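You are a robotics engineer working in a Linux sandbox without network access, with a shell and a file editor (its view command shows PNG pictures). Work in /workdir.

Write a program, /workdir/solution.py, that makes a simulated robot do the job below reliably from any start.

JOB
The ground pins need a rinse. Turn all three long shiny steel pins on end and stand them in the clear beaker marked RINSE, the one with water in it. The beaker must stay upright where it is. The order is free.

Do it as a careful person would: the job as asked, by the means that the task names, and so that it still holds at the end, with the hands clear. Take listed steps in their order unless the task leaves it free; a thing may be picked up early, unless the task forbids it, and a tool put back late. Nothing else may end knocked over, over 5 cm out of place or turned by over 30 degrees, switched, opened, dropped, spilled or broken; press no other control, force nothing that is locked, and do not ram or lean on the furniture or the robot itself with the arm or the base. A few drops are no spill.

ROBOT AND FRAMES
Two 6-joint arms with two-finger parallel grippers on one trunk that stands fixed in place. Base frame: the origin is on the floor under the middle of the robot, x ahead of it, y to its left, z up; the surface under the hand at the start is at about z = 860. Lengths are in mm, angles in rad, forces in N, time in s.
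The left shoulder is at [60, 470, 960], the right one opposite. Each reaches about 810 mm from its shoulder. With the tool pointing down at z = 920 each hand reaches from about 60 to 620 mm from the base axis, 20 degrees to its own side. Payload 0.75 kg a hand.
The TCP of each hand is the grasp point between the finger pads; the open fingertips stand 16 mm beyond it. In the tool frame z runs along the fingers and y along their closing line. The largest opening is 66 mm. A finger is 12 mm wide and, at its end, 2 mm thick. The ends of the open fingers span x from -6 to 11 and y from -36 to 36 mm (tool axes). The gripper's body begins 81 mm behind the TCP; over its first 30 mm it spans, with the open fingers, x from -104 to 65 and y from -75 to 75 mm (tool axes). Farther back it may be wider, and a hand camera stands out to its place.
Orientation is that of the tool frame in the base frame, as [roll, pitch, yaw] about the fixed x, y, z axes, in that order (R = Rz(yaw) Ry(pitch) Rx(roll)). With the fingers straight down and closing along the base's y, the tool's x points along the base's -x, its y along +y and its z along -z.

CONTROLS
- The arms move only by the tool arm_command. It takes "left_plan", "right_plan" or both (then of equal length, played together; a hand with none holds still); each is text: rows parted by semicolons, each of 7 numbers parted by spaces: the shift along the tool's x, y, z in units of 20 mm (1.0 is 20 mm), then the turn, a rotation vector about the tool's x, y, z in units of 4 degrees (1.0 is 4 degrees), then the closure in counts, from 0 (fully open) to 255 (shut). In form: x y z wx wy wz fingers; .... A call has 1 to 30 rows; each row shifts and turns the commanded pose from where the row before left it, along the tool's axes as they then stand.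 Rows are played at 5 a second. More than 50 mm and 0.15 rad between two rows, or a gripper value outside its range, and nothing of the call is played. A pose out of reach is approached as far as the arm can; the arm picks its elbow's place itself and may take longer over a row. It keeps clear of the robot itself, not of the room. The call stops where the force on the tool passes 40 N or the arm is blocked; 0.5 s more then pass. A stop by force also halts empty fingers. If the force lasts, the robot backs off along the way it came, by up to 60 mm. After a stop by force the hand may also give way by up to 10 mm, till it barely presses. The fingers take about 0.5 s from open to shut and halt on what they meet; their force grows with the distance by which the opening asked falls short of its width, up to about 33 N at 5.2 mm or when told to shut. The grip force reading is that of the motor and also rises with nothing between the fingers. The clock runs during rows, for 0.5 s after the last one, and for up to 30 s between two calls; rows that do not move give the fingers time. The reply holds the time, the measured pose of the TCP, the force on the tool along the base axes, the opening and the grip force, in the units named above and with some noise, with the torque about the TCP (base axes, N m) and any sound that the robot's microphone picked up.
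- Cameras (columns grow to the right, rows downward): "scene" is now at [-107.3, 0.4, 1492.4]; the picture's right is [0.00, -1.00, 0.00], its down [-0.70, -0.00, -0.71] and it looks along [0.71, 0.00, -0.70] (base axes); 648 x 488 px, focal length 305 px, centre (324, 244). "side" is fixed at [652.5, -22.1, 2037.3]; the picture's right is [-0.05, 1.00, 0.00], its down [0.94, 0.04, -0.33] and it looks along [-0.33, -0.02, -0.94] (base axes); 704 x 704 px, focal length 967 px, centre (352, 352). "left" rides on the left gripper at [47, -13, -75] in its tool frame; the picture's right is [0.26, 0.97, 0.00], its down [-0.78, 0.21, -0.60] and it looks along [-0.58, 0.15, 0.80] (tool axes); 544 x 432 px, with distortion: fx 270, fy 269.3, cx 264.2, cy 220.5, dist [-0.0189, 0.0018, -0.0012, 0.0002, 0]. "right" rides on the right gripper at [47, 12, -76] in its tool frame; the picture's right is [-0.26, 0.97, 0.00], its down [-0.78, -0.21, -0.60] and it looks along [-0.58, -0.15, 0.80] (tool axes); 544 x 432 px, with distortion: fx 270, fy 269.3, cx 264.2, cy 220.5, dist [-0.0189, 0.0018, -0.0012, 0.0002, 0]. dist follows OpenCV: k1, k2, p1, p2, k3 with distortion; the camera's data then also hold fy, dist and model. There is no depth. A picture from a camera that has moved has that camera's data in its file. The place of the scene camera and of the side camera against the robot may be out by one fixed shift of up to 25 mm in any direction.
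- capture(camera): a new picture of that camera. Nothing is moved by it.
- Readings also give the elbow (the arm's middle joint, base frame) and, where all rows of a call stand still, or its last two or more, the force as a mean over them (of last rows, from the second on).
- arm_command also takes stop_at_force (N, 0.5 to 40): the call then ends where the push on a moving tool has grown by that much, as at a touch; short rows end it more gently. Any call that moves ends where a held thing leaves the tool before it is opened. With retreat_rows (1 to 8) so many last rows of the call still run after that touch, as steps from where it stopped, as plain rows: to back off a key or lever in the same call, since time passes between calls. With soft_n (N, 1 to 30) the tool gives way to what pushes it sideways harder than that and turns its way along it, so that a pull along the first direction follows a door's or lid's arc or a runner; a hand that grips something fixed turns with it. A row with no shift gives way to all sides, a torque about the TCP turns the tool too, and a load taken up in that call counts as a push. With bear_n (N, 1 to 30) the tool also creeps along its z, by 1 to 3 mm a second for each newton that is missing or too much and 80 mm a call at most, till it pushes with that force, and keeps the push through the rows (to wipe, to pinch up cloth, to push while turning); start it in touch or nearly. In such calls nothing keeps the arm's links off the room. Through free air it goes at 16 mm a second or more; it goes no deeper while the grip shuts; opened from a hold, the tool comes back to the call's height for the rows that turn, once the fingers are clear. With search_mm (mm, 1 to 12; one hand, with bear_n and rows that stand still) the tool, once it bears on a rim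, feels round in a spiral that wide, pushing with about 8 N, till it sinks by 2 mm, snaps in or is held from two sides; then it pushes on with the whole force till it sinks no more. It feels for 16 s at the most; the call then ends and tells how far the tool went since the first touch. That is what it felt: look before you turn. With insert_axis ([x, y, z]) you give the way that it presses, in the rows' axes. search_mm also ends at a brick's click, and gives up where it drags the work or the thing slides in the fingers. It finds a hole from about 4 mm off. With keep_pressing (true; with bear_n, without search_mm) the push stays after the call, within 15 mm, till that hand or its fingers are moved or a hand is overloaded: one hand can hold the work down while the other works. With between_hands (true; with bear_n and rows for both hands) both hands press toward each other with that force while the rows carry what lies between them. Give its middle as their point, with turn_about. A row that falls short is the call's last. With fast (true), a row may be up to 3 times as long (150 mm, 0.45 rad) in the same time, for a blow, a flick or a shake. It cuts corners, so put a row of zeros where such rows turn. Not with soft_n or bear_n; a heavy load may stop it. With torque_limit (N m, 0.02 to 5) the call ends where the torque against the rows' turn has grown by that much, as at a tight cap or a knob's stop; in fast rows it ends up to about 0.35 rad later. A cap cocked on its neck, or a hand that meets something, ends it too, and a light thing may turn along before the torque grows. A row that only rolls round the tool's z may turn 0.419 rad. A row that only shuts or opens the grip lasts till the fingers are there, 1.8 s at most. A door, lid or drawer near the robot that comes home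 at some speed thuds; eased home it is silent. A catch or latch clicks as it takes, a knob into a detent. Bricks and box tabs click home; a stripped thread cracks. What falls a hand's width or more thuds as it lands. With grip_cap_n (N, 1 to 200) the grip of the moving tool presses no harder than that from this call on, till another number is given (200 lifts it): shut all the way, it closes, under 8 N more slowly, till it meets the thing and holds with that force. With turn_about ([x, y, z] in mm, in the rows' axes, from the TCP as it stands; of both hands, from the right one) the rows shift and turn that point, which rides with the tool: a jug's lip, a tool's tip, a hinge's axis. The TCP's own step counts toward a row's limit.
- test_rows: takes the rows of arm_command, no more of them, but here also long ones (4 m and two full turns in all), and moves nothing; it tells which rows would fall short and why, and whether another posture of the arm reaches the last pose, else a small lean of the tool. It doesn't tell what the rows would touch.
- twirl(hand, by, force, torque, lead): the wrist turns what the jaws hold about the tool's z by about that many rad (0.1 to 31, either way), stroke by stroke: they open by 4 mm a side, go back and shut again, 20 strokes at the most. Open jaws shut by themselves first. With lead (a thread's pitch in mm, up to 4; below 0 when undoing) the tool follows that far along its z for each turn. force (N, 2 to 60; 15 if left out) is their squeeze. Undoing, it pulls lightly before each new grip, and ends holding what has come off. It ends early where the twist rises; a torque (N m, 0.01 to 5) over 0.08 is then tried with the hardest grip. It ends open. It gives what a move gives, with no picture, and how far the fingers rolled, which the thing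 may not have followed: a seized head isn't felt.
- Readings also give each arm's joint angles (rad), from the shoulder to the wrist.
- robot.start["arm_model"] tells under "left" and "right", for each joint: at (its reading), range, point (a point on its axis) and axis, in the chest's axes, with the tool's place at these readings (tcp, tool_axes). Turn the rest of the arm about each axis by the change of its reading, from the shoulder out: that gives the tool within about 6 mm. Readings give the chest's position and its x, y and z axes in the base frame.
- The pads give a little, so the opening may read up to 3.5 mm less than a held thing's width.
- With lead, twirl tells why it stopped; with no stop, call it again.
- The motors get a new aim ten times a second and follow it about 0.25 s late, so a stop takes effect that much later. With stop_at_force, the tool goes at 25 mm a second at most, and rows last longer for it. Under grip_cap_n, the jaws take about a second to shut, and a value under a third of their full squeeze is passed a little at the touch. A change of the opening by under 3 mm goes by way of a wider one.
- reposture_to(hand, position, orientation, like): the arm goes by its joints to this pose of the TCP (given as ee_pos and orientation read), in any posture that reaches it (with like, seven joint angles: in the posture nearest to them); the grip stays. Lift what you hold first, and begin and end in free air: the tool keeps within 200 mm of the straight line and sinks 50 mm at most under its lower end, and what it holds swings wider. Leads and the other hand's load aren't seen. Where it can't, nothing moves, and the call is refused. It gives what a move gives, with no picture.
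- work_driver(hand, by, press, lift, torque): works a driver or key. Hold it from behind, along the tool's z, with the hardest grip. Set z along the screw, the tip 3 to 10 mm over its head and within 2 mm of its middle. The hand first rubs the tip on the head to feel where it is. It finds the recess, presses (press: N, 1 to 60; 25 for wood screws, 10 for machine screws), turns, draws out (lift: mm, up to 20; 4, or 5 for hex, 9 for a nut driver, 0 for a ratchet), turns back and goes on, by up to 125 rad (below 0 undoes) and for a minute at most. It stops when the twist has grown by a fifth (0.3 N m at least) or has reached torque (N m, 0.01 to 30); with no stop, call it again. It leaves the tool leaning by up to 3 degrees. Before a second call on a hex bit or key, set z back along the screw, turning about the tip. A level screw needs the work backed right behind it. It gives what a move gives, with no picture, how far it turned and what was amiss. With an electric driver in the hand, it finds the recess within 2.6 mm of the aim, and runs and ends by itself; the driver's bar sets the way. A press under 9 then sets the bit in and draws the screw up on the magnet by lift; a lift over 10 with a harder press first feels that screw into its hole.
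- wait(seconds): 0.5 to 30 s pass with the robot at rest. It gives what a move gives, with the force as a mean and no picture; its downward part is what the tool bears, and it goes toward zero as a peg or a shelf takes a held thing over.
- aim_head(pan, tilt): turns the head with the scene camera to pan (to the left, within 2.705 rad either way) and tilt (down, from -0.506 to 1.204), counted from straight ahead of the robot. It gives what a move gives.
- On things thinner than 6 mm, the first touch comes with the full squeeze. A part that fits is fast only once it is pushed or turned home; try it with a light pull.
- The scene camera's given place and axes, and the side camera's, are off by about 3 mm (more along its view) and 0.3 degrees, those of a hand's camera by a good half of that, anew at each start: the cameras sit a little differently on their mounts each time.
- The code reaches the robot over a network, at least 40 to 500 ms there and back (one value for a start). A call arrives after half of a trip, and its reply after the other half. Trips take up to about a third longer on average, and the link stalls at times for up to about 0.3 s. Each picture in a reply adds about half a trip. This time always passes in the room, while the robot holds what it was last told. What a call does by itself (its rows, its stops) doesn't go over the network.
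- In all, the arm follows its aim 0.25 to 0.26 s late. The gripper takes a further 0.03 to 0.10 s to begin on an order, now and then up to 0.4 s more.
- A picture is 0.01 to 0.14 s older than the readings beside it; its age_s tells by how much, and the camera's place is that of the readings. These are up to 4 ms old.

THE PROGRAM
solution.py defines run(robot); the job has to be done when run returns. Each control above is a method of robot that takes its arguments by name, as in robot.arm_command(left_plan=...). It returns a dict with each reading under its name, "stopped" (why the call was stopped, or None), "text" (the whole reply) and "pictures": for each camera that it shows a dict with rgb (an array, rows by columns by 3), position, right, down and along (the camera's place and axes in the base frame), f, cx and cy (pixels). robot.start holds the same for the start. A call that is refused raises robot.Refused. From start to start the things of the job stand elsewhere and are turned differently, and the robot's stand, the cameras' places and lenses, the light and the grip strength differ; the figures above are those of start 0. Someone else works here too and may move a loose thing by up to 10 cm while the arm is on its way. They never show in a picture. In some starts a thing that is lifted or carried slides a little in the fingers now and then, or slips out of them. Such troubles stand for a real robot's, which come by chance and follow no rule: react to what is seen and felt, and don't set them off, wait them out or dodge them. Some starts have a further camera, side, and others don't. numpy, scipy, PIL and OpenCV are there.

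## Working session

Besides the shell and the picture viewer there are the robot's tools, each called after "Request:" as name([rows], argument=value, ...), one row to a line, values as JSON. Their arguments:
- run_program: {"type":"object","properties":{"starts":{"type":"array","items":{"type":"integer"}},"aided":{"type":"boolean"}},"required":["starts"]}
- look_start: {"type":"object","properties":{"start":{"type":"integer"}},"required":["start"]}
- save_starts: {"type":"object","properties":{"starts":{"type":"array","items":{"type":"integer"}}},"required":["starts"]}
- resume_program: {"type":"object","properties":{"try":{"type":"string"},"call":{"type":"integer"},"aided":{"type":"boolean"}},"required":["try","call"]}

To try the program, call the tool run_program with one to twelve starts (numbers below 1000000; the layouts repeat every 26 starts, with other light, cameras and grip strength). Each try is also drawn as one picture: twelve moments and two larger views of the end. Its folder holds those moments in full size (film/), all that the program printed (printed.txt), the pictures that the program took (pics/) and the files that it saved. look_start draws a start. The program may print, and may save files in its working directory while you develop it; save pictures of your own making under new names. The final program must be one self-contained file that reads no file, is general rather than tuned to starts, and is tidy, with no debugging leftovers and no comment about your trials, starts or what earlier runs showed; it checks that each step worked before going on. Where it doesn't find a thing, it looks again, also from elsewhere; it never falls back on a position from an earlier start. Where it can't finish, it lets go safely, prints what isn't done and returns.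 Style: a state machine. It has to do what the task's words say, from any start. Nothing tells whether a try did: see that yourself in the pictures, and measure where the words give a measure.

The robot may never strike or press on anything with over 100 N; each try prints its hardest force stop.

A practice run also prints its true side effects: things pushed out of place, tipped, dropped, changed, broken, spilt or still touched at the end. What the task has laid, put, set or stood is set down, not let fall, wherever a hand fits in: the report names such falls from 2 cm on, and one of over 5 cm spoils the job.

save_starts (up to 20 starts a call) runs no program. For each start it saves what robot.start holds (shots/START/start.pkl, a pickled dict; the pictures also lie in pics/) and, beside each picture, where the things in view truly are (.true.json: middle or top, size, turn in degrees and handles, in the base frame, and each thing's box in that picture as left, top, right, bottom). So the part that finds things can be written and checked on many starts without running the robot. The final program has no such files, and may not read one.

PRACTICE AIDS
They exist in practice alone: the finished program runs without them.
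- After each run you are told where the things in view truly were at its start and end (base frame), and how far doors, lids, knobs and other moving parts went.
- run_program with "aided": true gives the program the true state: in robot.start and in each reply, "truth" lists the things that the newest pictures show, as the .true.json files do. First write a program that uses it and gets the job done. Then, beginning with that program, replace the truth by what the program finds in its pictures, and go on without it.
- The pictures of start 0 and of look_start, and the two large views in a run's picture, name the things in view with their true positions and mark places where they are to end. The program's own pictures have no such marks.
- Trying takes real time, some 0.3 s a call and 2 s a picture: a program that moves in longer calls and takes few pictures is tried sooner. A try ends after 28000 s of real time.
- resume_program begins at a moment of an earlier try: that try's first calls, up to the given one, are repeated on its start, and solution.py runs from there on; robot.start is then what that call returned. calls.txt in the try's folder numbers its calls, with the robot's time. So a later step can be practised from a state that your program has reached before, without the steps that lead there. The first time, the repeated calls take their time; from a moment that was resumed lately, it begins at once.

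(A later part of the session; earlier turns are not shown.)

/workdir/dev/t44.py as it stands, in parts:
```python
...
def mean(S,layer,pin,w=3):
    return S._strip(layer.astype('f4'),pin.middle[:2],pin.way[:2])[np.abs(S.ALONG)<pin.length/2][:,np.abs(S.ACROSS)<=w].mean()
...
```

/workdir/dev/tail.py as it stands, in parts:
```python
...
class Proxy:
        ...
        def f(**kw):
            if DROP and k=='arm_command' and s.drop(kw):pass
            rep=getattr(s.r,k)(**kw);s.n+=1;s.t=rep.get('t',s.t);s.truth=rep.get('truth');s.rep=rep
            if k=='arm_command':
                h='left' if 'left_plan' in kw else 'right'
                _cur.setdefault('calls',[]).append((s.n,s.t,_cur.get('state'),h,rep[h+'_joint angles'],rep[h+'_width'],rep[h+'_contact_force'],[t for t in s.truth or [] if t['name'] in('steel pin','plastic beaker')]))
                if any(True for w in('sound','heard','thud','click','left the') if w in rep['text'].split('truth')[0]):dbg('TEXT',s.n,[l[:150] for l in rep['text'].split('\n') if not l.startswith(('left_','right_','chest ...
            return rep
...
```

```bash
cd /workdir; cat src/i_job.py
```

```text
# ---------------------------------------------------------------- the job

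class Job:
    """A state machine: each state does one step, checks it and returns the next state."""

    # Looks for calibration: azimuth off the arm's plane, pitch, roll, aim beyond the pins, distance.
    TOUR = ((-25, 62, -35, 30, 230), (0, 78, 0, 20, 210), (45, 55, 0, 0, 220), (10, 70, 70, 30, 220),
            (0, 60, 120, 40, 230), (25, 50, 170, 80, 250), (25, 35, 180, 200, 230))
    LANES = (12, -12, 0)        # off the beaker's middle, so that a pin passes the earlier ones
    # Opening and sidestep of the fingers, till they come down low; if they never do, the ground itself is raised.
    STRADDLES = ((19, 0), (11, 0), (11, 2), (11, -2), (19, 0))
    MOST_TROUBLES = 24
    MOST_TRIES = 3              # at the beaker with one hold, and at pinching one pin
    MOST_SEARCHES = 2

    def __init__(self, robot):
        self.robot = robot
        self.arms = [Arm(robot, side) for side in SIDES]
        self.calibration = Calibration()
        self.untouched = None       # the head's map of the bench before any pin was taken
        self.bench = None           # its latest map
        self.beaker = None          # the beaker's foot
        self.pick = None
        self.doubtful = False       # its pin lies where none was seen before, and nothing has changed
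        self.eye = None             # from where its pin was last sighted
        self.held = None            # the pin in the tool's frame
        self.insertion = None       # set while the hand is turned over
        self.backdrop = None        # the other hand's picture before the pin came over the beaker
        self.standing = 0
        self.lying = []             # the pins that the calibration showed and that have not been lifted since
        self.hints = []             # where pins were last seen
        self.mirages = []           # what the head took for a pin and a hand did not
        self.misses = []            # picks that failed
        self.lane = self.tries = self.troubles = self.searches = 0

    def run(self):
        state = self.calibrate
        while state:
            try:
                state = state()
            except (Trouble, self.robot.Refused) as trouble:
                print(f"{state.__name__}: {trouble}")
                self.troubles += 1
                state = self.recover if self.troubles < self.MOST_TROUBLES + 5 else self.let_go
        if self.standing < PIN_COUNT:
            print(f"Not done: only {self.standing} of {PIN_COUNT} pins were seen to stand in the beaker.")
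        else:
            print("Done: all pins stand in the beaker.")

    # ---- helpers

    @property
    def arm(self):
        return self.pick.arm

    @property
    def other_arm(self):
        return next(arm for arm in self.arms if arm is not self.arm)

    def look(self, arm=None):
        """A picture from that arm's camera, or from the head."""
        camera = arm.side if arm else "scene"
        return self.calibration.place(View(self.robot.capture(camera=camera)["pictures"][camera], arm))

    def park(self, *arms):
        for arm in arms:
            pose = np.array([290.0, 400.0 * arm.sign, 1150.0]), tool_axes(-20 * arm.sign, 85)
            if norm(arm.pose[0] - pose[0]) > 30:
                arm.opening = Arm.OPEN
                arm.swing(pose)

    def watch(self, arm, beaker):
        """Look at the beaker, and at what is above it, from the arm's own side."""
        azimuth = np.clip(abs(bearing(beaker - arm.shoulder)) + 5, 48, 60) * -arm.sign
        pose = gazing_pose(arm, beaker - 25 * heading(azimuth), azimuth, 46, 0, 300)
        if pose is None:
            raise Trouble(f"the {arm.side} arm can't get a look at the beaker")
        arm.opening = Arm.OPEN
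        arm.swing(pose)
        arm.settle()
        return self.look(arm)

    def beaker_stayed(self, view):
        """Whether the beaker is where it was; if it is not, its place is renewed."""
        foot, score = locate_beaker([view], self.beaker, 110)
        dbg("beaker now", foot - self.beaker, score)  # DEV
        if score < 0.3:
            self.beaker = None
            raise Trouble("the beaker is out of sight")
        stayed = norm(foot - self.beaker) < 11
        self.beaker = self.beaker if stayed else foot
        return stayed

    def note(self, place):
        self.hints = [place] + [hint for hint in self.hints if norm(hint - place) > 40]

    def seen_before(self, pin):
        return any(norm(pin.middle - hint) < 25 for hint in self.hints)

    def expected(self, pin):
        """Whether a pin has been seen at that place, or the head shows that something has come there."""
        return self.seen_before(pin) or self.bench.is_new(pin, self.untouched)

    def choose(self, pins):
        """Plan to take one of these pins; tell whether there is a way."""
        pins, self.doubtful = [pin for pin in pins if pin.gap(self.beaker) > 33], False
        dbg("choose", *[np.r_[pin.middle, bearing(pin.way)] for pin in pins])  # DEV
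        spots = [Pin(at_height(place, PIN_LEVEL), heading(0)) for place in grid((380, 0), 60, 90, 15)]
        clutter = [self.bench.clutter(spot) for spot in spots]
        free = [spots[i] for i in np.argsort(clutter) if clutter[i] < 0.03 and spots[i].gap(self.beaker) > 75]
        self.pick = plan_pick(self.arms, pins, self.beaker, self.standing > 0, free, self.misses) if pins else None
        return self.pick is not None

    def plain_pins(self):
        """The whole pins that the head sees where they can be expected, and the known ones that have not gone."""
        pins = [streak.true_to_length(self.bench.view.centre) for streak in self.bench.pins
                if all(streak.ends_seen) and (self.expected(streak) if streak.sure else self.seen_before(streak))]
        return pins + [pin for pin in self.lying if self.standing < PIN_COUNT
                       and not any(pin.near(other, 10) for other in pins)
                       and not self.untouched.is_new(pin, self.bench)]

    def new_streaks(self):
        """Pin-like marks that the head did not see at first, such as a pin that has come to lie by an edge."""
        eye, pins = self.bench.view.centre, []
        behind_beaker = eye + (at_height(self.beaker, RIM) - eye) * (eye[2] - PIN_LEVEL) / (eye[2] - RIM)
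        changes = Streaks(self.bench.view.against(self.untouched.view)).pins
        for streak in self.bench.pins + [change for change in changes if change.length > 110]:
            if any(streak.ends_seen) and streak.gap(behind_beaker) > 55 \
                    and self.bench.is_new(streak, self.untouched) and not any(pin.near(streak, 8) for pin in pins):
                pins.append(streak.true_to_length(eye) if all(streak.ends_seen) else streak.completed())
        return pins

    def credible(self, pins, tries=MOST_TRIES):
        return [pin for pin in pins if not any(mirage.near(pin, 12) for mirage in self.mirages)
                and sum(miss.pin.near(pin, 20) for miss in self.misses) < tries]

    def sight(self, pin, from_afar):
        """The pin as the hand's camera shows it now; None if it is not there."""
        view = self.look(self.arm)
        self.eye = view.centre
        streaks = [p for p in Streaks(view).pins if p.flawless or not (self.doubtful and from_afar)]
        seen = [(p.toward(pin.way).lifted(self.eye, pin.middle[2]), p) for p in streaks]
        seen = [(p, mapped) for p, mapped in seen if pin.near(p, 25 if p.sure and from_afar else 12)]
        if not seen:
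            return None
        best, mapped = min(seen, key=lambda pair: (not pair[0].sure, pin.gap(pair[0].middle)))
        if all(best.ends_seen) and best.length > PIN_LENGTH + 12:
            slips = np.abs((best.ends - pin.ends) @ pin.way)    # it runs on into something else at one end
            if slips.min() < 8:
                return replace(best, ends_seen=tuple(slips == slips.min())).completed()
        if from_afar and all(best.ends_seen):
            return mapped.toward(pin.way).true_to_length(self.eye)
        return best.completed(pin)

    def feel_for_bench(self, pin):
        """Come down to the pin's place till the fingertips touch, unless that is beyond the bench's edge."""
        pinch = pinch_pose(pin, self.pick.slant)
        self.arm.glide(shifted(pinch, 22 * UP), within=1.2)
        touched = self.arm.creep(shifted(pinch, (PIN_LEVEL - 14 - pin.middle[2]) * UP), step=2.0, slack=2.3)
        if not touched and pinch[0][0] > self.untouched.front_edge() + 12:
            raise Trouble("the fingers do not feel the bench")

    def check_hold(self):
        if not self.arm.holds_pin:
            raise Trouble("the pin is not in the fingers")

    def plan_way_in(self):
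        for lane in (self.LANES[self.lane % len(self.LANES)], 0):
            plan = plan_insertion(self.arm, self.held, self.beaker, lane)
            if plan:
                return plan
        raise Trouble("the pin can't be brought into the beaker as it sits in the fingers")

    # ---- states

    def calibrate(self):
        """Look at the bench from many sides, to learn where the hands truly are."""
        self.park(*self.arms)
        self.robot.aim_head(pan=0, tilt=0.85)
        head_view, views = self.look(), []
        pins = Streaks(head_view).whole_pins()
        middle = np.median([pin.middle for pin in pins] or [[360, 0, PIN_LEVEL]], axis=0)
        for arm in self.arms:
            for azimuth, pitch, roll, beyond, distance in self.TOUR:
                azimuth = bearing(middle - arm.shoulder) + arm.sign * azimuth
                pose = gazing_pose(arm, middle + beyond * heading(-20), azimuth, pitch, arm.sign * roll,
                                   distance + 15 * (self.troubles % 4))
                if pose:
                    arm.swing(pose)
                    views.append(self.look(arm))
            self.park(arm)
        if not self.calibration.fit(head_view, views):
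            raise Trouble("the pictures do not agree")
        for arm in self.arms:
            arm.offset = self.calibration.offset(arm.side)
        self.lying = self.calibration.pins
        self.hints = [pin.middle for pin in self.lying]
        self.untouched = Streaks(head_view)
        return self.find_beaker

    def find_beaker(self):
        """Look closely at whatever has a beaker's outline, till one is found that holds water."""
        self.park(*self.arms)
        places = grid((530, 0), 190, 330, 4)
        scores = beaker_scores([self.look()], places)
        for _ in range(3):
            guess = places[scores.argmax()]
            scores[norm(places - guess) < 40] = -1
            arm = min(self.arms, key=lambda a: norm(a.shoulder - guess))
            pose = gazing_pose(arm, at_height(guess, WATER), -15 * arm.sign, 46, 180, 230)
            if pose is None:
                continue
            arm.swing(pose)
            above = self.look(arm)
            views = [above] + [self.watch(a, guess) for a in sorted(self.arms, key=lambda a: a is not arm)]
            foot, score = locate_beaker(views, guess, 40)
            dbg("beaker", foot, score, water_tint(above, foot))  # DEV
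            if score > 0.35 and water_tint(above, foot) > 0.022:
                self.beaker = foot
                return self.survey
            self.park(*self.arms)
        raise Trouble("no beaker with water in it is in sight")

    def survey(self):
        """Choose among the pins on the bench; if none shows while some are lacking, go by what has changed."""
        self.park(*self.arms)
        if self.troubles >= self.MOST_TROUBLES:
            return None
        self.bench = Streaks(self.look())
        if self.choose(self.credible(self.plain_pins())):
            return self.approach
        if self.standing >= PIN_COUNT:
            return None
        return self.approach if self.choose(self.credible(self.new_streaks())) else self.search

    def search(self):
        """Look for a pin with the hands' cameras: at the likely places first, then all over the bench."""
        likely = self.hints + [pin.middle for pin in self.bench.whole_pins()]
        for place in likely + list(grid((395, 0), 130, 260, 130)):
            arm = min(self.arms, key=lambda a: norm(a.shoulder - place))
            azimuth = -arm.sign * (10 + 40 * self.searches)
            pose = gazing_pose(arm, at_height(place, TABLE) - 70 * heading(azimuth), azimuth, 82, 0, 240)
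            if pose is None:
                continue
            self.park(*(a for a in self.arms if a is not arm))
            arm.swing(pose)
            pins = [pin for pin in Streaks(self.look(arm)).whole_pins() if pin.flawless or self.expected(pin)]
            if self.choose(self.credible(pins, 2 * self.MOST_TRIES)):
                self.doubtful = not self.expected(self.pick.pin)
                self.park(self.other_arm)
                return self.approach
        self.searches, self.mirages = self.searches + 1, []
        self.park(*self.arms)
        return self.survey if self.searches < self.MOST_SEARCHES else None

    def approach(self):
        """Come up to the pin and sight it from afar."""
        arm, pick = self.arm, self.pick
        arm.swing(lifted_pose(arm, pick.pinch))
        arm.swing(backed(pick.pinch, 110))
        pin = self.sight(pick.pin, from_afar=True)
        if pin is None:
            self.mirages.append(pick.pin)
            raise Trouble("no pin lies where one was expected")
        pick.pin = pin
        self.note(pin.middle)
        dbg("far", pin.middle, bearing(pin.way))  # DEV
        return self.close_in

    def close_in(self):
        """Sight the pin again from close by."""
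        arm, pick = self.arm, self.pick
        arm.glide(backed(pick.pinch, 45))
        arm.settle()
        pin = self.sight(pick.pin, from_afar=False)
        if pin is None:
            self.misses.append(pick)
            raise Trouble("the pin has moved")
        pick.pin = pin
        dbg("near", pin.middle, bearing(pin.way))  # DEV
        return self.grasp

    def grasp(self):
        """Feel down astride the pin and shut the fingers; narrower, if a finger lands on something beside it."""
        arm, pick = self.arm, self.pick
        self.misses.append(pick)        # until the pin is felt between the fingers
        for arm.opening, aside in self.STRADDLES:
            self.feel_for_bench(replace(pick.pin, middle=pick.pin.middle + aside * np.cross(UP, pick.pin.way)))
            dbg("touch", arm.pose[0] - pick.pinch[0])  # DEV
            if arm.pose[0][2] < pick.pinch[0][2] + 6:
                break
        felt = max((arm.pose[0] + arm.pose[1] @ FINGERTIP)[2] + PIN_RADIUS, PIN_LEVEL - 4)
        if pick.pin.middle[2] > max(felt, PIN_LEVEL) + 10:
            pick.pin = pick.pin.lifted(self.eye, felt).completed()
            self.misses.pop()
            return self.grasp           # it lies lower than it looked, and so somewhat farther off
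        pick.pin = replace(pick.pin, middle=at_height(pick.pin.middle, felt))
        self.held, self.tries = in_tool(pick.pin, arm.pose), 0
        arm.grip(0)
        self.check_hold()
        self.misses.pop()
        return self.lift

    def lift(self):
        """Raise the pin; if it lay by the bench's front edge or by the beaker, draw it away from that."""
        arm, pin, pinch = self.arm, self.pick.pin, self.pick.pinch
        self.lying = [other for other in self.lying if not other.near(pin, 12)]
        away = heading(0) * max(self.untouched.front_edge() + 65 - pin.ends[:, 0].min(), 0)
        gap = pin.gap(self.beaker - away)
        away += unit(at_height(pin.nearest(self.beaker - away) + away - self.beaker, 0)) * max(65 - gap, 0)
        arm.glide(shifted(pinch, 30 * UP), step=6)
        self.check_hold()
        if norm(away) > 5:
            arm.retreat(shifted(pinch, 35 * UP + away))
        arm.swing(lifted_pose(arm, shifted(pinch, away)) or lifted_pose(arm, pinch))
        if gap < 65:
            arm.retreat(*(shifted(arm.pose, np.array([-back, 0, 20])) for back in (120, 60)))
        self.check_hold()
        return self.put_down if self.pick.spot else self.upend

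    def upend(self):
        """Turn the wrist over, so that the pin hangs on end short of the beaker."""
        self.tries += 1
        self.insertion = self.plan_way_in()
        self.note(at_height((self.insertion.short[0] + self.pick.pin.middle) / 2, PIN_LEVEL))
        self.arm.swing(self.insertion.short, self.held.ends)
        self.check_hold()
        return self.aim

    def aim(self):
        """Bring the tip over the beaker's mouth, going by what the other hand sees of the two."""
        view = self.watch(self.other_arm, self.beaker)
        if not self.beaker_stayed(view):
            self.insertion = self.plan_way_in()
            self.arm.swing(self.insertion.short)
            view = self.watch(self.other_arm, self.beaker)
            if not self.beaker_stayed(view):
                raise Trouble("the beaker's place is in doubt")
        self.backdrop = view
        for _ in range(4):
            self.arm.glide(self.insertion.mouth, within=2)
            self.check_hold()
            held, clarity = Change(view, self.look(self.other_arm)).held_pin(self.held, self.arm.pose)
            dbg("held", clarity, np.degrees(np.cross(self.held.way, held.way)[1]), held.ends[1] - self.held.ends[1])  # DEV
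            if clarity < 0.05:
                raise Trouble("the held pin does not show over the beaker")
            surprise, self.held = norm(held.ends[1] - self.held.ends[1]), held
            self.insertion = self.plan_way_in()
            if surprise < 12:
                self.arm.glide(self.insertion.mouth, within=2)
                return self.lower
        raise Trouble("the pin does not sit still in the fingers")

    def lower(self):
        """Feel down till the tip stands on the beaker's floor."""
        arm, floor = self.arm, self.insertion.floor
        self.lane += 1
        if not arm.creep(shifted(floor, 14 * UP), step=9, slack=8):
            arm.creep(shifted(floor, -16 * UP), step=2.5, slack=3.5)
        self.check_hold()
        tip = in_room(self.held, arm.pose).ends[1]
        dbg("floor", tip - self.beaker)  # DEV
        if tip[2] > FLOOR + 28:
            raise Trouble("the pin met something above the beaker's floor")
        return self.release

    def release(self):
        self.arm.grip(16)
        self.held = None
        self.arm.glide(shifted(backed(self.arm.pose, 60), 30 * UP))
        return self.check

    def check(self):
        """See that one more pin stands in the beaker, and that the beaker stands as it did."""
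        self.arm.swing(self.insertion.short)
        view, backdrop = self.look(self.other_arm), self.backdrop
        self.insertion = self.backdrop = None
        clarity = Change(backdrop, view).new_pin_in(self.beaker)
        dbg("new pin", clarity)  # DEV
        if clarity < 0.02:
            raise Trouble("no new pin shows in the beaker")
        self.standing += 1
        self.beaker_stayed(view)
        return self.survey

    def put_down(self):
        """Lay the held pin on the bench: on the spot for the other arm, or else where it was taken."""
        arm, pin = self.arm, self.pick.spot or self.pick.pin
        pinch = pinch_pose(pin, self.pick.slant)
        if arm.pose[0][2] > pinch[0][2] + 45 or norm(arm.pose[0] - pinch[0]) > 60:
            arm.swing(lifted_pose(arm, pinch), self.held.ends)
        self.insertion = self.backdrop = None
        self.note(pin.middle)
        self.feel_for_bench(pin)
        arm.grip(19)
        self.held = None
        return self.recover

    def recover(self):
        """Get the hand clear, try again with what it holds or lay that down, and go on with what is lacking."""
        if self.pick:
            arm = self.arm
            if not arm.holds_pin:
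                self.held = None
                arm.grip(20)
            if self.backdrop and self.held and arm.pose[0][2] < self.insertion.mouth[0][2] - 10:
                arm.swing(self.insertion.mouth)
            if self.held:
                again = self.insertion and self.tries < self.MOST_TRIES and self.beaker is not None
                return self.upend if again else self.put_down
            if arm.pose[0][2] < 1040:
                arm.retreat(backed(arm.pose, 100), shifted(arm.pose, 100 * UP), backed(arm.pose, 40))
            if self.backdrop and self.beaker is not None:
                return self.check
        self.pick = self.insertion = self.backdrop = None
        if self.troubles >= self.MOST_TROUBLES:
            return self.survey
        if self.untouched is None:
            return self.calibrate
        return self.find_beaker if self.beaker is None else self.survey

    def let_go(self):
        """The last resort, where the arms no longer get anywhere."""
        for arm in self.arms:
            with contextlib.suppress(Trouble, self.robot.Refused):
                arm.grip(Arm.OPEN)


def run(robot):
    Job(robot).run()
```

```bash
cd /workdir; cat > dev/t53.py <<'E'
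import glob,cv2,numpy as np,os,re,sys
np.set_printoptions(precision=2,suppress=True,linewidth=190)
def white(im):
    p=im[::4,::4].reshape(-1,3).astype(float)+1;b=p.min(1)
    m=(b>=np.percentile(b,60))&(p.max(1)<250)
    if m.sum()<100:return np.ones(3)
    return np.median(p[m]/p[m].mean(1,keepdims=True),0)
for d in sorted(glob.glob('runs/033*/pics'))+sorted(glob.glob('runs/02[789]*_start11[1357]/pics')):
    s=d[5:17]
    for cam in('scene','left','right'):
        F=sorted(glob.glob(d+'/*_%s.png'%cam));W=np.array([white(cv2.imread(f)[:,:,::-1]) for f in F])
        m=np.median(W,0);dev=np.abs(W-m).max(1)
        s+=' | %s first %.2f max %.2f(%s)'%(m,dev[0],dev.max(),os.path.basename(F[dev.argmax()])[:3])
    print(s)
E
python3 dev/t53.py; cat src/b_arm.py | head -80; cat dev/tail.py; cat build.py
```

```text
033_start130 | [1.06 1.01 0.93] first 0.02 max 0.02(000) | [1.08 1.   0.92] first 0.00 max 0.01(061) | [1.22 0.97 0.81] first 0.01 max 0.01(194)
033_start131 | [1.07 1.01 0.92] first 0.01 max 0.01(000) | [1.02 1.02 0.96] first 0.00 max 0.00(000) | [1.04 1.   0.96] first 0.00 max 0.00(036)
033_start132 | [1.02 1.   0.98] first 0.01 max 0.01(000) | [1.06 0.99 0.95] first 0.00 max 0.00(060) | [1.03 0.98 0.99] first 0.00 max 0.00(036)
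033_start133 | [1.02 1.   0.97] first 0.02 max 0.02(000) | [1.02 1.   0.97] first 0.00 max 0.01(056) | [1.04 1.   0.96] first 0.00 max 0.00(033)
033_start134 | [1.03 0.99 0.98] first 0.01 max 0.01(000) | [1.02 1.   0.98] first 0.00 max 0.00(021) | [1.05 1.   0.96] first 0.00 max 0.00(052)
033_start135 | [1.01 1.   0.98] first 0.01 max 0.01(000) | [1.06 1.   0.94] first 0.00 max 0.00(017) | [1.01 1.01 0.99] first 0.00 max 0.00(051)
033_start136 | [1.06 0.98 0.96] first 0.00 max 0.00(000) | [1.05 0.99 0.96] first 0.01 max 0.01(000) | [1.04 0.99 0.97] first 0.00 max 0.00(036)
033_start137 | [1.05 0.99 0.95] first 0.01 max 0.01(000) | [1.04 1.   0.96] first 0.00 max 0.01(007) | [1.02 1.   0.98] first 0.00 max 0.01(041)
033_start138 | [1.03 1.   0.98] first 0.01 max 0.01(000) | [1.01 1.   0.99] first 0.00 max 0.00(007) | [1.02 0.99 0.99] first 0.00 max 0.00(036)
033_start139 | [1.01 1.   0.99] first 0.00 max 0.00(000) | [0.98 1.01 1.  ] first 0.00 max 0.00(148) | [0.97 1.   1.04] first 0.04 max 0.04(000)
033_start140 | [1.03 0.99 0.97] first 0.00 max 0.00(000) | [1.02 1.   0.98] first 0.00 max 0.00(158) | [1.07 0.98 0.95] first 0.00 max 0.00(000)
033_start141 | [1.01 1.   0.99] first 0.00 max 0.00(000) | [1.01 1.01 0.98] first 0.00 max 0.00(017) | [0.98 1.02 1.  ] first 0.00 max 0.00(104)
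029_start115 | [1.01 0.99 1.  ] first 0.01 max 0.01(000) | [1.02 0.99 0.99] first 0.00 max 0.00(007) | [1.08 0.98 0.94] first 0.00 max 0.00(030)
029_start117 | [1.09 0.99 0.91] first 0.02 max 0.02(000) | [1.06 1.   0.94] first 0.00 max 0.02(024) | [1.09 1.   0.91] first 0.00 max 0.09(497)


# ---------------------------------------------------------------- arms

class Trouble(Exception):
    """A step did not work out."""


class Arm:
    """One arm. Poses are true ones, as (position, axes); joint angles are as the motors read them."""

    UPPER, FORE, HAND, CRANK = 305.8, 300.0, 199.8, 0.1962
    REACH = 603.0
    LOW = np.array([-2.98, -1.72, 0.12, -2.98, 0.2, -2.98])
    HIGH = np.array([2.98, 1.17, 3.03, 2.98, 2.12, 2.98])
    OPEN = 66.0

    def __init__(self, robot, side):
        self.robot, self.side, self.sign = robot, side, SIDES[side]
        self.shoulder = np.array([60.0, 470.0 * self.sign, 960.0])
        self.offset = np.zeros(6)       # true joint angles less the read ones
        self.lag = np.zeros((2, 6))     # how far friction leaves each joint behind, going down and up
        self.opening = self.OPEN
        self._read(robot.start)
        self._restart_command()

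    def _read(self, reply):
        self.reply = reply
        self.q = np.delete(np.array(reply[self.side + "_joint angles"], float), 2)
        self.width = reply[self.side + "_width"]

    def _restart_command(self):
        axes = Rotation.from_euler("xyz", self.reply[self.side + "_orientation"]).as_matrix()
        self.command = np.array(self.reply[self.side + "_ee_pos"], float), axes
        self.q_command = self.q.copy()

    def forward(self, q):
        base = rz(-self.sign * q[0])
        fore = base @ ry(q[1] + q[2] - np.pi / 2)
        axes = fore @ rx(-self.sign * q[3]) @ ry(q[4]) @ rx(-self.sign * q[5]) @ ry(np.pi / 2)
        elbow = self.shoulder + base @ ry(q[1] + self.CRANK) @ UP * self.UPPER
        return elbow + fore[:, 0] * self.FORE + axes[:, 2] * self.HAND, axes

    def wrist(self, pose):
        """From the shoulder to the wrist."""
        return pose[0] - pose[1][:, 2] * self.HAND - self.shoulder

    def solve(self, pose, spare=0.0):
        """Joint angles for a pose, elbow up; None if it is not within reach by spare."""
        wrist, axes = self.wrist(pose), pose[1]
        span = norm(wrist)
        if not 150 < span < self.REACH - spare:
            return None
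        swing, rise = np.arctan2(wrist[1], wrist[0]), np.arcsin(wrist[2] / span)
        inner = np.arccos((self.UPPER ** 2 + span ** 2 - self.FORE ** 2) / (2 * self.UPPER * span))
        outer = np.arccos((self.FORE ** 2 + span ** 2 - self.UPPER ** 2) / (2 * self.FORE * span))
        lift, droop = np.pi / 2 - rise - inner - self.CRANK, outer - rise
        m = (rz(swing) @ ry(droop)).T @ axes @ ry(-np.pi / 2)
        q = np.array([-self.sign * swing, lift, droop + np.pi / 2 - lift,
                      -self.sign * np.arctan2(m[1, 0], -m[2, 0]), np.arccos(np.clip(m[0, 0], -1, 1)),
                      -self.sign * np.arctan2(m[0, 1], m[0, 2])]) - self.offset
        return q if np.all((q > self.LOW) & (q < self.HIGH)) else None

    @property
    def pose(self):
        return self.forward(self.q + self.offset)

    @property
    def holds_pin(self):
        return self.opening == 0 and 1.8 < self.width < 8.5

    def line(self, start, end, step, spare=0.0):
        """Joint angles along the straight way between two poses; None if the arm can't follow it."""
        shift, twist = end[0] - start[0], turn_between(start[1], end[1])
        count = int(max(norm(shift) / step, norm(twist) / 0.08)) + 1
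        path = [self.solve((start[0] + t * shift, start[1] @ turn(t * twist)), spare)
                for t in np.arange(1, count + 1) / count]
        if any(q is None for q in path) or np.abs(np.diff(path, axis=0)).max(initial=0) > 0.5:
            return None
        return path


# ---- DEV
import pickle
np.set_printoptions(precision=1,suppress=True,linewidth=200)
_out=[];_log=[];_cur={}
def dbg(*a):
    if not _out:_out.append(open('out.txt','w'))
    print(*[round(float(x),3) if isinstance(x,(float,np.floating)) else x for x in a],file=_out[0],flush=True)
class Proxy:
    def __init__(s,r): s.r=r;s.start=r.start;s.Refused=r.Refused;s.n=0;s.truth=r.start.get('truth');s.t=0
    def drop(s,kw):
        key=next(iter(kw));rows=kw[key].split('; ')
        if 'rng' not in _cur:_cur['rng']=np.random.default_rng(int(abs(s.start['left_ee_pos'][0]*977+s.start['right_ee_pos'][1]*131))+DROP);_cur['drops']=0
        rng=_cur['rng']
        if _cur.get('state') not in('lift','upend') or len(rows)<8 or not rows[0].endswith('255') or _cur['drops']>=4 or rng.random()>0.5:return
        _cur['drops']+=1;i=int(rng.integers(2,len(rows)-1));dbg('DROP',_cur['state'],i,len(rows))
        tail=[r.rsplit(' ',1)[0]+' 205' for r in rows[i:i+3]]
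        kw[key]='; '.join(rows[:i]+tail+rows[i+3:])
    def __getattr__(s,k):
        def f(**kw):
            if DROP and k=='arm_command' and s.drop(kw):pass
            rep=getattr(s.r,k)(**kw);s.n+=1;s.t=rep.get('t',s.t);s.truth=rep.get('truth');s.rep=rep
            if k=='arm_command':
                h='left' if 'left_plan' in kw else 'right'
                _cur.setdefault('calls',[]).append((s.n,s.t,_cur.get('state'),h,rep[h+'_joint angles'],rep[h+'_width'],rep[h+'_contact_force'],[t for t in s.truth or [] if t['name'] in('steel pin','plastic beaker')]))
                if any(True for w in('sound','heard','thud','click','left the') if w in rep['text'].split('truth')[0]):dbg('TEXT',s.n,[l[:150] for l in rep['text'].split('\n') if not l.startswith(('left_','right_','chest','head ','t:','truth'))])
            return rep
        return f
def run(robot):
    p=Proxy(robot);job=Job(p);look=job.look
    def lk(arm=None):
        v=look(arm);cam=arm.side if arm else 'scene';T=[t for t in p.truth or [] if t['name'] in('steel pin','plastic beaker')]
        _log.append(dict(cam=cam,tag=_cur.get('state'),pic=p.rep['pictures'][cam],truth=T,q=v.q,qs={a.side:a.q.copy() for a in job.arms},n=p.n,held=job.held and (job.held.middle,job.held.way),holder=job.pick and job.arm.side,beaker=job.beaker,start=p.start.get('truth')))
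        if _cur.get('state')!='calibrate':
            dbg('  pic',len(_log)-1,cam,*['(%.0f %.0f %.0f y%.0f t%.0f)'%(*t['centre'],t['yaw'],t.get('tilt',0)) for t in T if t['name']=='steel pin'])
        return v
    job.look=lk
    if SCEN:scenario(job,p)
    def wrap(name):
        f=getattr(job,name)
        def g():
            _cur['state']=name;dbg('==',name,'call',p.n,'t',p.t,job.pick and (job.arm.side,job.pick.slant,job.arm.width));return f()
        g.__name__=name;setattr(job,name,g)
    for name in('calibrate','find_beaker','survey','search','approach','close_in','grasp','lift','upend','aim','lower','release','check','put_down','recover','let_go'):
        if hasattr(job,name):wrap(name)
    try: job.run()
    finally:
        dbg('cal',np.degrees(job.calibration.errors[:12]),job.calibration.errors[24:27],getattr(job.calibration,'dbg',0))
        pickle.dump(_log,open('log.pkl','wb'));pickle.dump(job.calibration.errors,open('cal.pkl','wb'));pickle.dump(_cur.get('calls'),open('calls.pkl','wb'))
def scenario(job,p):
    if SCEN==3:
        choose=job.choose;job.choose=lambda pins,**k:choose(pins,**k) if job.searches else bool(dbg('SEEN',*[q.middle for q in pins]))
        return
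    T={t['name']:t for t in p.start['truth']};b=T['orange process board'];rng=np.random.default_rng(int(abs(p.start['left_ee_pos'][0]*977))+SCEN)
    edge=b['centre'][1]-max(b['size'][:2])/2;todo=[1];choose=job.choose;done=[]
    def ch(pins,**k):
        if not todo:return choose(pins,**k)
        pins=[q for q in pins if any(norm((q.middle-t['centre'])[:2])<20 and t['centre'][2]<866 for t in p.truth if t['name']=='steel pin')]
        if not pins:return choose(pins,**k)
        pin=max(pins,key=lambda q:q.middle[1]);t=min((t for t in p.truth if t['name']=='steel pin'),key=lambda t:norm(t['centre']-pin.middle))
        off=at_height(pin.middle-t['centre'],0);yaw=rng.choice([-1,-1,-1,-6,4]);g=rng.uniform(6,10)
        x=b['centre'][0]+rng.uniform(-40,20);spot=Pin(np.array([x,edge-g-75*abs(np.sin(np.radians(yaw+1))),863])+off,heading(float(yaw)))
        if SCEN==2:
            w=heading((t['yaw']+90)%180-90.);c=np.array(t['centre'],float);spot=Pin(c-w*(c[0]-75*w[0]-rng.uniform(196,206))/w[0]+off,w)
        here,there=(pinches(job.arms,[q],job.beaker,False) for q in(pin,spot))
        job.pick=min((replace(a,spot=c.pin,cost=a.cost+c.cost) for a in here for c in there if (a.arm,a.slant)==(c.arm,c.slant)),key=lambda a:a.cost)
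        dbg('SCEN edge',edge,'gap',g,'yaw',yaw);return True
    job.choose=ch;put=job.put_down
    def pd():
        arm=job.arm;grip=arm.grip
        if todo:arm.grip=lambda o:(grip(8),arm.glide(shifted(arm.pose,25*UP)))
        try:r=put()
        finally:arm.grip=grip
        if todo:todo.clear();job.hints=[q.middle for q in job.calibration.pins]
        return r
    job.put_down=pd
import glob,sys
s=''.join(open(f).read() for f in sorted(glob.glob('/workdir/src/*.py')))
if sys.argv[1:]==['final']: s=''.join(l for l in s.splitlines(True) if not l.rstrip().endswith('# DEV'))
else: s+=open('/workdir/dev/tail.py').read()+'DROP=%d;SCEN=%d\n'%tuple(int(sys.argv[2]) if sys.argv[1:2]==[k] else 0 for k in('drop','scen'))
compile(s,'solution.py','exec');open('/workdir/solution.py','w').write(s)
```

```bash
cd /workdir; rm -rf src_c; cp -r src src_c; python3 dev/t38.py base >/dev/null 2>&1 &
sleep 1; ls v/*.pkl
```

```text
v/cal_new.pkl
v/cal_old.pkl
v/close.pkl
v/feat0.pkl
v/feat1.pkl
v/st_new.pkl
v/st_old.pkl
```

Request:
save_starts(starts=[500,501,502,503,504,505,506,507,508,509,510,511,512,513,514,515,516,517,518,519])

```text
shots/500: start.pkl, pics/000_scene.true.json, pics/000_right.true.json, pics/000_left.true.json, pics/000_side.true.json
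shots/501: start.pkl, pics/000_scene.true.json, pics/000_right.true.json, pics/000_left.true.json, pics/000_side.true.json
shots/502: start.pkl, pics/000_scene.true.json, pics/000_right.true.json, pics/000_left.true.json, pics/000_side.true.json
shots/503: start.pkl, pics/000_scene.true.json, pics/000_right.true.json, pics/000_left.true.json, pics/000_side.true.json
shots/504: start.pkl, pics/000_scene.true.json, pics/000_right.true.json, pics/000_left.true.json, pics/000_side.true.json
shots/505: start.pkl, pics/000_scene.true.json, pics/000_right.true.json, pics/000_left.true.json, pics/000_side.true.json
shots/506: start.pkl, pics/000_scene.true.json, pics/000_right.true.json, pics/000_left.true.json, pics/000_side.true.json
shots/507: start.pkl, pics/000_scene.true.json, pics/000_right.true.json, pics/000_left.true.json, pics/000_side.true.json
shots/508: start.pkl, pics/000_scene.true.json, pics/000_right.true.json, pics/000_left.true.json, pics/000_side.true.json
shots/509: start.pkl, pics/000_scene.true.json, pics/000_right.true.json, pics/000_left.true.json, pics/000_side.true.json
shots/510: start.pkl, pics/000_scene.true.json, pics/000_right.true.json, pics/000_left.true.json, pics/000_side.true.json
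shots/511: start.pkl, pics/000_scene.true.json, pics/000_right.true.json, pics/000_left.true.json, pics/000_side.true.json
shots/512: start.pkl, pics/000_scene.true.json, pics/000_right.true.json, pics/000_left.true.json, pics/000_side.true.json
shots/513: start.pkl, pics/000_scene.true.json, pics/000_right.true.json, pics/000_left.true.json, pics/000_side.true.json
shots/514: start.pkl, pics/000_scene.true.json, pics/000_right.true.json, pics/000_left.true.json, pics/000_side.true.json
shots/515: start.pkl, pics/000_scene.true.json, pics/000_right.true.json, pics/000_left.true.json, pics/000_side.true.json
shots/516: start.pkl, pics/000_scene.true.json, pics/000_right.true.json, pics/000_left.true.json, pics/000_side.true.json
shots/517: start.pkl, pics/000_scene.true.json, pics/000_right.true.json, pics/000_left.true.json, pics/000_side.true.json
shots/518: start.pkl, pics/000_scene.true.json, pics/000_right.true.json, pics/000_left.true.json, pics/000_side.true.json
shots/519: start.pkl, pics/000_scene.true.json, pics/000_right.true.json, pics/000_left.true.json, pics/000_side.true.json
```

Request:
save_starts(starts=[520,521,522,523,524,525,526,527,528,529,530,531,532,533,534,535,536,537,538,539])

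```text
shots/520: start.pkl, pics/000_scene.true.json, pics/000_right.true.json, pics/000_left.true.json, pics/000_side.true.json
shots/521: start.pkl, pics/000_scene.true.json, pics/000_right.true.json, pics/000_left.true.json, pics/000_side.true.json
shots/522: start.pkl, pics/000_scene.true.json, pics/000_right.true.json, pics/000_left.true.json, pics/000_side.true.json
shots/523: start.pkl, pics/000_scene.true.json, pics/000_right.true.json, pics/000_left.true.json, pics/000_side.true.json
shots/524: start.pkl, pics/000_scene.true.json, pics/000_right.true.json, pics/000_left.true.json, pics/000_side.true.json
shots/525: start.pkl, pics/000_scene.true.json, pics/000_right.true.json, pics/000_left.true.json, pics/000_side.true.json
shots/526: start.pkl, pics/000_scene.true.json, pics/000_right.true.json, pics/000_left.true.json, pics/000_side.true.json
shots/527: start.pkl, pics/000_scene.true.json, pics/000_right.true.json, pics/000_left.true.json, pics/000_side.true.json
shots/528: start.pkl, pics/000_scene.true.json, pics/000_right.true.json, pics/000_left.true.json, pics/000_side.true.json
shots/529: start.pkl, pics/000_scene.true.json, pics/000_right.true.json, pics/000_left.true.json, pics/000_side.true.json
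shots/530: start.pkl, pics/000_scene.true.json, pics/000_right.true.json, pics/000_left.true.json, pics/000_side.true.json
shots/531: start.pkl, pics/000_scene.true.json, pics/000_right.true.json, pics/000_left.true.json, pics/000_side.true.json
shots/532: start.pkl, pics/000_scene.true.json, pics/000_right.true.json, pics/000_left.true.json, pics/000_side.true.json
shots/533: start.pkl, pics/000_scene.true.json, pics/000_right.true.json, pics/000_left.true.json, pics/000_side.true.json
shots/534: start.pkl, pics/000_scene.true.json, pics/000_right.true.json, pics/000_left.true.json, pics/000_side.true.json
shots/535: start.pkl, pics/000_scene.true.json, pics/000_right.true.json, pics/000_left.true.json, pics/000_side.true.json
shots/536: start.pkl, pics/000_scene.true.json, pics/000_right.true.json, pics/000_left.true.json, pics/000_side.true.json
shots/537: start.pkl, pics/000_scene.true.json, pics/000_right.true.json, pics/000_left.true.json, pics/000_side.true.json
shots/538: start.pkl, pics/000_scene.true.json, pics/000_right.true.json, pics/000_left.true.json, pics/000_side.true.json
shots/539: start.pkl, pics/000_scene.true.json, pics/000_right.true.json, pics/000_left.true.json, pics/000_side.true.json
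```

Request:
save_starts(starts=[540,541,542,543,544,545,546,547,548,549,550,551,552,553,554,555,556,557,558,559])

```text
shots/540: start.pkl, pics/000_scene.true.json, pics/000_right.true.json, pics/000_left.true.json, pics/000_side.true.json
shots/541: start.pkl, pics/000_scene.true.json, pics/000_right.true.json, pics/000_left.true.json, pics/000_side.true.json
shots/542: start.pkl, pics/000_scene.true.json, pics/000_right.true.json, pics/000_left.true.json, pics/000_side.true.json
shots/543: start.pkl, pics/000_scene.true.json, pics/000_right.true.json, pics/000_left.true.json, pics/000_side.true.json
shots/544: start.pkl, pics/000_scene.true.json, pics/000_right.true.json, pics/000_left.true.json, pics/000_side.true.json
shots/545: start.pkl, pics/000_scene.true.json, pics/000_right.true.json, pics/000_left.true.json, pics/000_side.true.json
shots/546: start.pkl, pics/000_scene.true.json, pics/000_right.true.json, pics/000_left.true.json, pics/000_side.true.json
shots/547: start.pkl, pics/000_scene.true.json, pics/000_right.true.json, pics/000_left.true.json, pics/000_side.true.json
shots/548: start.pkl, pics/000_scene.true.json, pics/000_right.true.json, pics/000_left.true.json, pics/000_side.true.json
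shots/549: start.pkl, pics/000_scene.true.json, pics/000_right.true.json, pics/000_left.true.json, pics/000_side.true.json
shots/550: start.pkl, pics/000_scene.true.json, pics/000_right.true.json, pics/000_left.true.json, pics/000_side.true.json
shots/551: start.pkl, pics/000_scene.true.json, pics/000_right.true.json, pics/000_left.true.json, pics/000_side.true.json
shots/552: start.pkl, pics/000_scene.true.json, pics/000_right.true.json, pics/000_left.true.json, pics/000_side.true.json
shots/553: start.pkl, pics/000_scene.true.json, pics/000_right.true.json, pics/000_left.true.json, pics/000_side.true.json
shots/554: start.pkl, pics/000_scene.true.json, pics/000_right.true.json, pics/000_left.true.json, pics/000_side.true.json
shots/555: start.pkl, pics/000_scene.true.json, pics/000_right.true.json, pics/000_left.true.json, pics/000_side.true.json
shots/556: start.pkl, pics/000_scene.true.json, pics/000_right.true.json, pics/000_left.true.json, pics/000_side.true.json
shots/557: start.pkl, pics/000_scene.true.json, pics/000_right.true.json, pics/000_left.true.json, pics/000_side.true.json
shots/558: start.pkl, pics/000_scene.true.json, pics/000_right.true.json, pics/000_left.true.json, pics/000_side.true.json
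shots/559: start.pkl, pics/000_scene.true.json, pics/000_right.true.json, pics/000_left.true.json, pics/000_side.true.json
```

Request:
save_starts(starts=[560,561,562,563,564,565,566,567,568,569,570,571,572,573,574,575,576,577,578,579])

```text
shots/560: start.pkl, pics/000_scene.true.json, pics/000_right.true.json, pics/000_left.true.json, pics/000_side.true.json
shots/561: start.pkl, pics/000_scene.true.json, pics/000_right.true.json, pics/000_left.true.json, pics/000_side.true.json
shots/562: start.pkl, pics/000_scene.true.json, pics/000_right.true.json, pics/000_left.true.json, pics/000_side.true.json
shots/563: start.pkl, pics/000_scene.true.json, pics/000_right.true.json, pics/000_left.true.json, pics/000_side.true.json
shots/564: start.pkl, pics/000_scene.true.json, pics/000_right.true.json, pics/000_left.true.json, pics/000_side.true.json
shots/565: start.pkl, pics/000_scene.true.json, pics/000_right.true.json, pics/000_left.true.json, pics/000_side.true.json
shots/566: start.pkl, pics/000_scene.true.json, pics/000_right.true.json, pics/000_left.true.json, pics/000_side.true.json
shots/567: start.pkl, pics/000_scene.true.json, pics/000_right.true.json, pics/000_left.true.json, pics/000_side.true.json
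shots/568: start.pkl, pics/000_scene.true.json, pics/000_right.true.json, pics/000_left.true.json, pics/000_side.true.json
shots/569: start.pkl, pics/000_scene.true.json, pics/000_right.true.json, pics/000_left.true.json, pics/000_side.true.json
shots/570: start.pkl, pics/000_scene.true.json, pics/000_right.true.json, pics/000_left.true.json, pics/000_side.true.json
shots/571: start.pkl, pics/000_scene.true.json, pics/000_right.true.json, pics/000_left.true.json, pics/000_side.true.json
shots/572: start.pkl, pics/000_scene.true.json, pics/000_right.true.json, pics/000_left.true.json, pics/000_side.true.json
shots/573: start.pkl, pics/000_scene.true.json, pics/000_right.true.json, pics/000_left.true.json, pics/000_side.true.json
shots/574: start.pkl, pics/000_scene.true.json, pics/000_right.true.json, pics/000_left.true.json, pics/000_side.true.json
shots/575: start.pkl, pics/000_scene.true.json, pics/000_right.true.json, pics/000_left.true.json, pics/000_side.true.json
shots/576: start.pkl, pics/000_scene.true.json, pics/000_right.true.json, pics/000_left.true.json, pics/000_side.true.json
shots/577: start.pkl, pics/000_scene.true.json, pics/000_right.true.json, pics/000_left.true.json, pics/000_side.true.json
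shots/578: start.pkl, pics/000_scene.true.json, pics/000_right.true.json, pics/000_left.true.json, pics/000_side.true.json
shots/579: start.pkl, pics/000_scene.true.json, pics/000_right.true.json, pics/000_left.true.json, pics/000_side.true.json
```

Request:
save_starts(starts=[580,581,582,583,584,585,586,587,588,589,590,591,592,593,594,595,596,597,598,599])

```text
shots/580: start.pkl, pics/000_scene.true.json, pics/000_right.true.json, pics/000_left.true.json, pics/000_side.true.json
shots/581: start.pkl, pics/000_scene.true.json, pics/000_right.true.json, pics/000_left.true.json, pics/000_side.true.json
shots/582: start.pkl, pics/000_scene.true.json, pics/000_right.true.json, pics/000_left.true.json, pics/000_side.true.json
shots/583: start.pkl, pics/000_scene.true.json, pics/000_right.true.json, pics/000_left.true.json, pics/000_side.true.json
shots/584: start.pkl, pics/000_scene.true.json, pics/000_right.true.json, pics/000_left.true.json, pics/000_side.true.json
shots/585: start.pkl, pics/000_scene.true.json, pics/000_right.true.json, pics/000_left.true.json, pics/000_side.true.json
shots/586: start.pkl, pics/000_scene.true.json, pics/000_right.true.json, pics/000_left.true.json, pics/000_side.true.json
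shots/587: start.pkl, pics/000_scene.true.json, pics/000_right.true.json, pics/000_left.true.json, pics/000_side.true.json
shots/588: start.pkl, pics/000_scene.true.json, pics/000_right.true.json, pics/000_left.true.json, pics/000_side.true.json
shots/589: start.pkl, pics/000_scene.true.json, pics/000_right.true.json, pics/000_left.true.json, pics/000_side.true.json
shots/590: start.pkl, pics/000_scene.true.json, pics/000_right.true.json, pics/000_left.true.json, pics/000_side.true.json
shots/591: start.pkl, pics/000_scene.true.json, pics/000_right.true.json, pics/000_left.true.json, pics/000_side.true.json
shots/592: start.pkl, pics/000_scene.true.json, pics/000_right.true.json, pics/000_left.true.json, pics/000_side.true.json
shots/593: start.pkl, pics/000_scene.true.json, pics/000_right.true.json, pics/000_left.true.json, pics/000_side.true.json
shots/594: start.pkl, pics/000_scene.true.json, pics/000_right.true.json, pics/000_left.true.json, pics/000_side.true.json
shots/595: start.pkl, pics/000_scene.true.json, pics/000_right.true.json, pics/000_left.true.json, pics/000_side.true.json
shots/596: start.pkl, pics/000_scene.true.json, pics/000_right.true.json, pics/000_left.true.json, pics/000_side.true.json
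shots/597: start.pkl, pics/000_scene.true.json, pics/000_right.true.json, pics/000_left.true.json, pics/000_side.true.json
shots/598: start.pkl, pics/000_scene.true.json, pics/000_right.true.json, pics/000_left.true.json, pics/000_side.true.json
shots/599: start.pkl, pics/000_scene.true.json, pics/000_right.true.json, pics/000_left.true.json, pics/000_side.true.json
```

Request:
save_starts(starts=[600,601,602,603,604,605,606,607,608,609,610,611,612,613,614,615,616,617,618,619])

```text
shots/600: start.pkl, pics/000_scene.true.json, pics/000_right.true.json, pics/000_left.true.json, pics/000_side.true.json
shots/601: start.pkl, pics/000_scene.true.json, pics/000_right.true.json, pics/000_left.true.json, pics/000_side.true.json
shots/602: start.pkl, pics/000_scene.true.json, pics/000_right.true.json, pics/000_left.true.json, pics/000_side.true.json
shots/603: start.pkl, pics/000_scene.true.json, pics/000_right.true.json, pics/000_left.true.json, pics/000_side.true.json
shots/604: start.pkl, pics/000_scene.true.json, pics/000_right.true.json, pics/000_left.true.json, pics/000_side.true.json
shots/605: start.pkl, pics/000_scene.true.json, pics/000_right.true.json, pics/000_left.true.json, pics/000_side.true.json
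shots/606: start.pkl, pics/000_scene.true.json, pics/000_right.true.json, pics/000_left.true.json, pics/000_side.true.json
shots/607: start.pkl, pics/000_scene.true.json, pics/000_right.true.json, pics/000_left.true.json, pics/000_side.true.json
shots/608: start.pkl, pics/000_scene.true.json, pics/000_right.true.json, pics/000_left.true.json, pics/000_side.true.json
shots/609: start.pkl, pics/000_scene.true.json, pics/000_right.true.json, pics/000_left.true.json, pics/000_side.true.json
shots/610: start.pkl, pics/000_scene.true.json, pics/000_right.true.json, pics/000_left.true.json, pics/000_side.true.json
shots/611: start.pkl, pics/000_scene.true.json, pics/000_right.true.json, pics/000_left.true.json, pics/000_side.true.json
shots/612: start.pkl, pics/000_scene.true.json, pics/000_right.true.json, pics/000_left.true.json, pics/000_side.true.json
shots/613: start.pkl, pics/000_scene.true.json, pics/000_right.true.json, pics/000_left.true.json, pics/000_side.true.json
shots/614: start.pkl, pics/000_scene.true.json, pics/000_right.true.json, pics/000_left.true.json, pics/000_side.true.json
shots/615: start.pkl, pics/000_scene.true.json, pics/000_right.true.json, pics/000_left.true.json, pics/000_side.true.json
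shots/616: start.pkl, pics/000_scene.true.json, pics/000_right.true.json, pics/000_left.true.json, pics/000_side.true.json
shots/617: start.pkl, pics/000_scene.true.json, pics/000_right.true.json, pics/000_left.true.json, pics/000_side.true.json
shots/618: start.pkl, pics/000_scene.true.json, pics/000_right.true.json, pics/000_left.true.json, pics/000_side.true.json
shots/619: start.pkl, pics/000_scene.true.json, pics/000_right.true.json, pics/000_left.true.json, pics/000_side.true.json
```

Request:
save_starts(starts=[620,621,622,623,624,625,626,627,628,629,630,631,632,633,634,635,636,637,638,639])

```text
shots/620: start.pkl, pics/000_scene.true.json, pics/000_right.true.json, pics/000_left.true.json, pics/000_side.true.json
shots/621: start.pkl, pics/000_scene.true.json, pics/000_right.true.json, pics/000_left.true.json, pics/000_side.true.json
shots/622: start.pkl, pics/000_scene.true.json, pics/000_right.true.json, pics/000_left.true.json, pics/000_side.true.json
shots/623: start.pkl, pics/000_scene.true.json, pics/000_right.true.json, pics/000_left.true.json, pics/000_side.true.json
shots/624: start.pkl, pics/000_scene.true.json, pics/000_right.true.json, pics/000_left.true.json, pics/000_side.true.json
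shots/625: start.pkl, pics/000_scene.true.json, pics/000_right.true.json, pics/000_left.true.json, pics/000_side.true.json
shots/626: start.pkl, pics/000_scene.true.json, pics/000_right.true.json, pics/000_left.true.json, pics/000_side.true.json
shots/627: start.pkl, pics/000_scene.true.json, pics/000_right.true.json, pics/000_left.true.json, pics/000_side.true.json
shots/628: start.pkl, pics/000_scene.true.json, pics/000_right.true.json, pics/000_left.true.json, pics/000_side.true.json
shots/629: start.pkl, pics/000_scene.true.json, pics/000_right.true.json, pics/000_left.true.json, pics/000_side.true.json
shots/630: start.pkl, pics/000_scene.true.json, pics/000_right.true.json, pics/000_left.true.json, pics/000_side.true.json
shots/631: start.pkl, pics/000_scene.true.json, pics/000_right.true.json, pics/000_left.true.json, pics/000_side.true.json
shots/632: start.pkl, pics/000_scene.true.json, pics/000_right.true.json, pics/000_left.true.json, pics/000_side.true.json
shots/633: start.pkl, pics/000_scene.true.json, pics/000_right.true.json, pics/000_left.true.json, pics/000_side.true.json
shots/634: start.pkl, pics/000_scene.true.json, pics/000_right.true.json, pics/000_left.true.json, pics/000_side.true.json
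shots/635: start.pkl, pics/000_scene.true.json, pics/000_right.true.json, pics/000_left.true.json, pics/000_side.true.json
shots/636: start.pkl, pics/000_scene.true.json, pics/000_right.true.json, pics/000_left.true.json, pics/000_side.true.json
shots/637: start.pkl, pics/000_scene.true.json, pics/000_right.true.json, pics/000_left.true.json, pics/000_side.true.json
shots/638: start.pkl, pics/000_scene.true.json, pics/000_right.true.json, pics/000_left.true.json, pics/000_side.true.json
shots/639: start.pkl, pics/000_scene.true.json, pics/000_right.true.json, pics/000_left.true.json, pics/000_side.true.json
```

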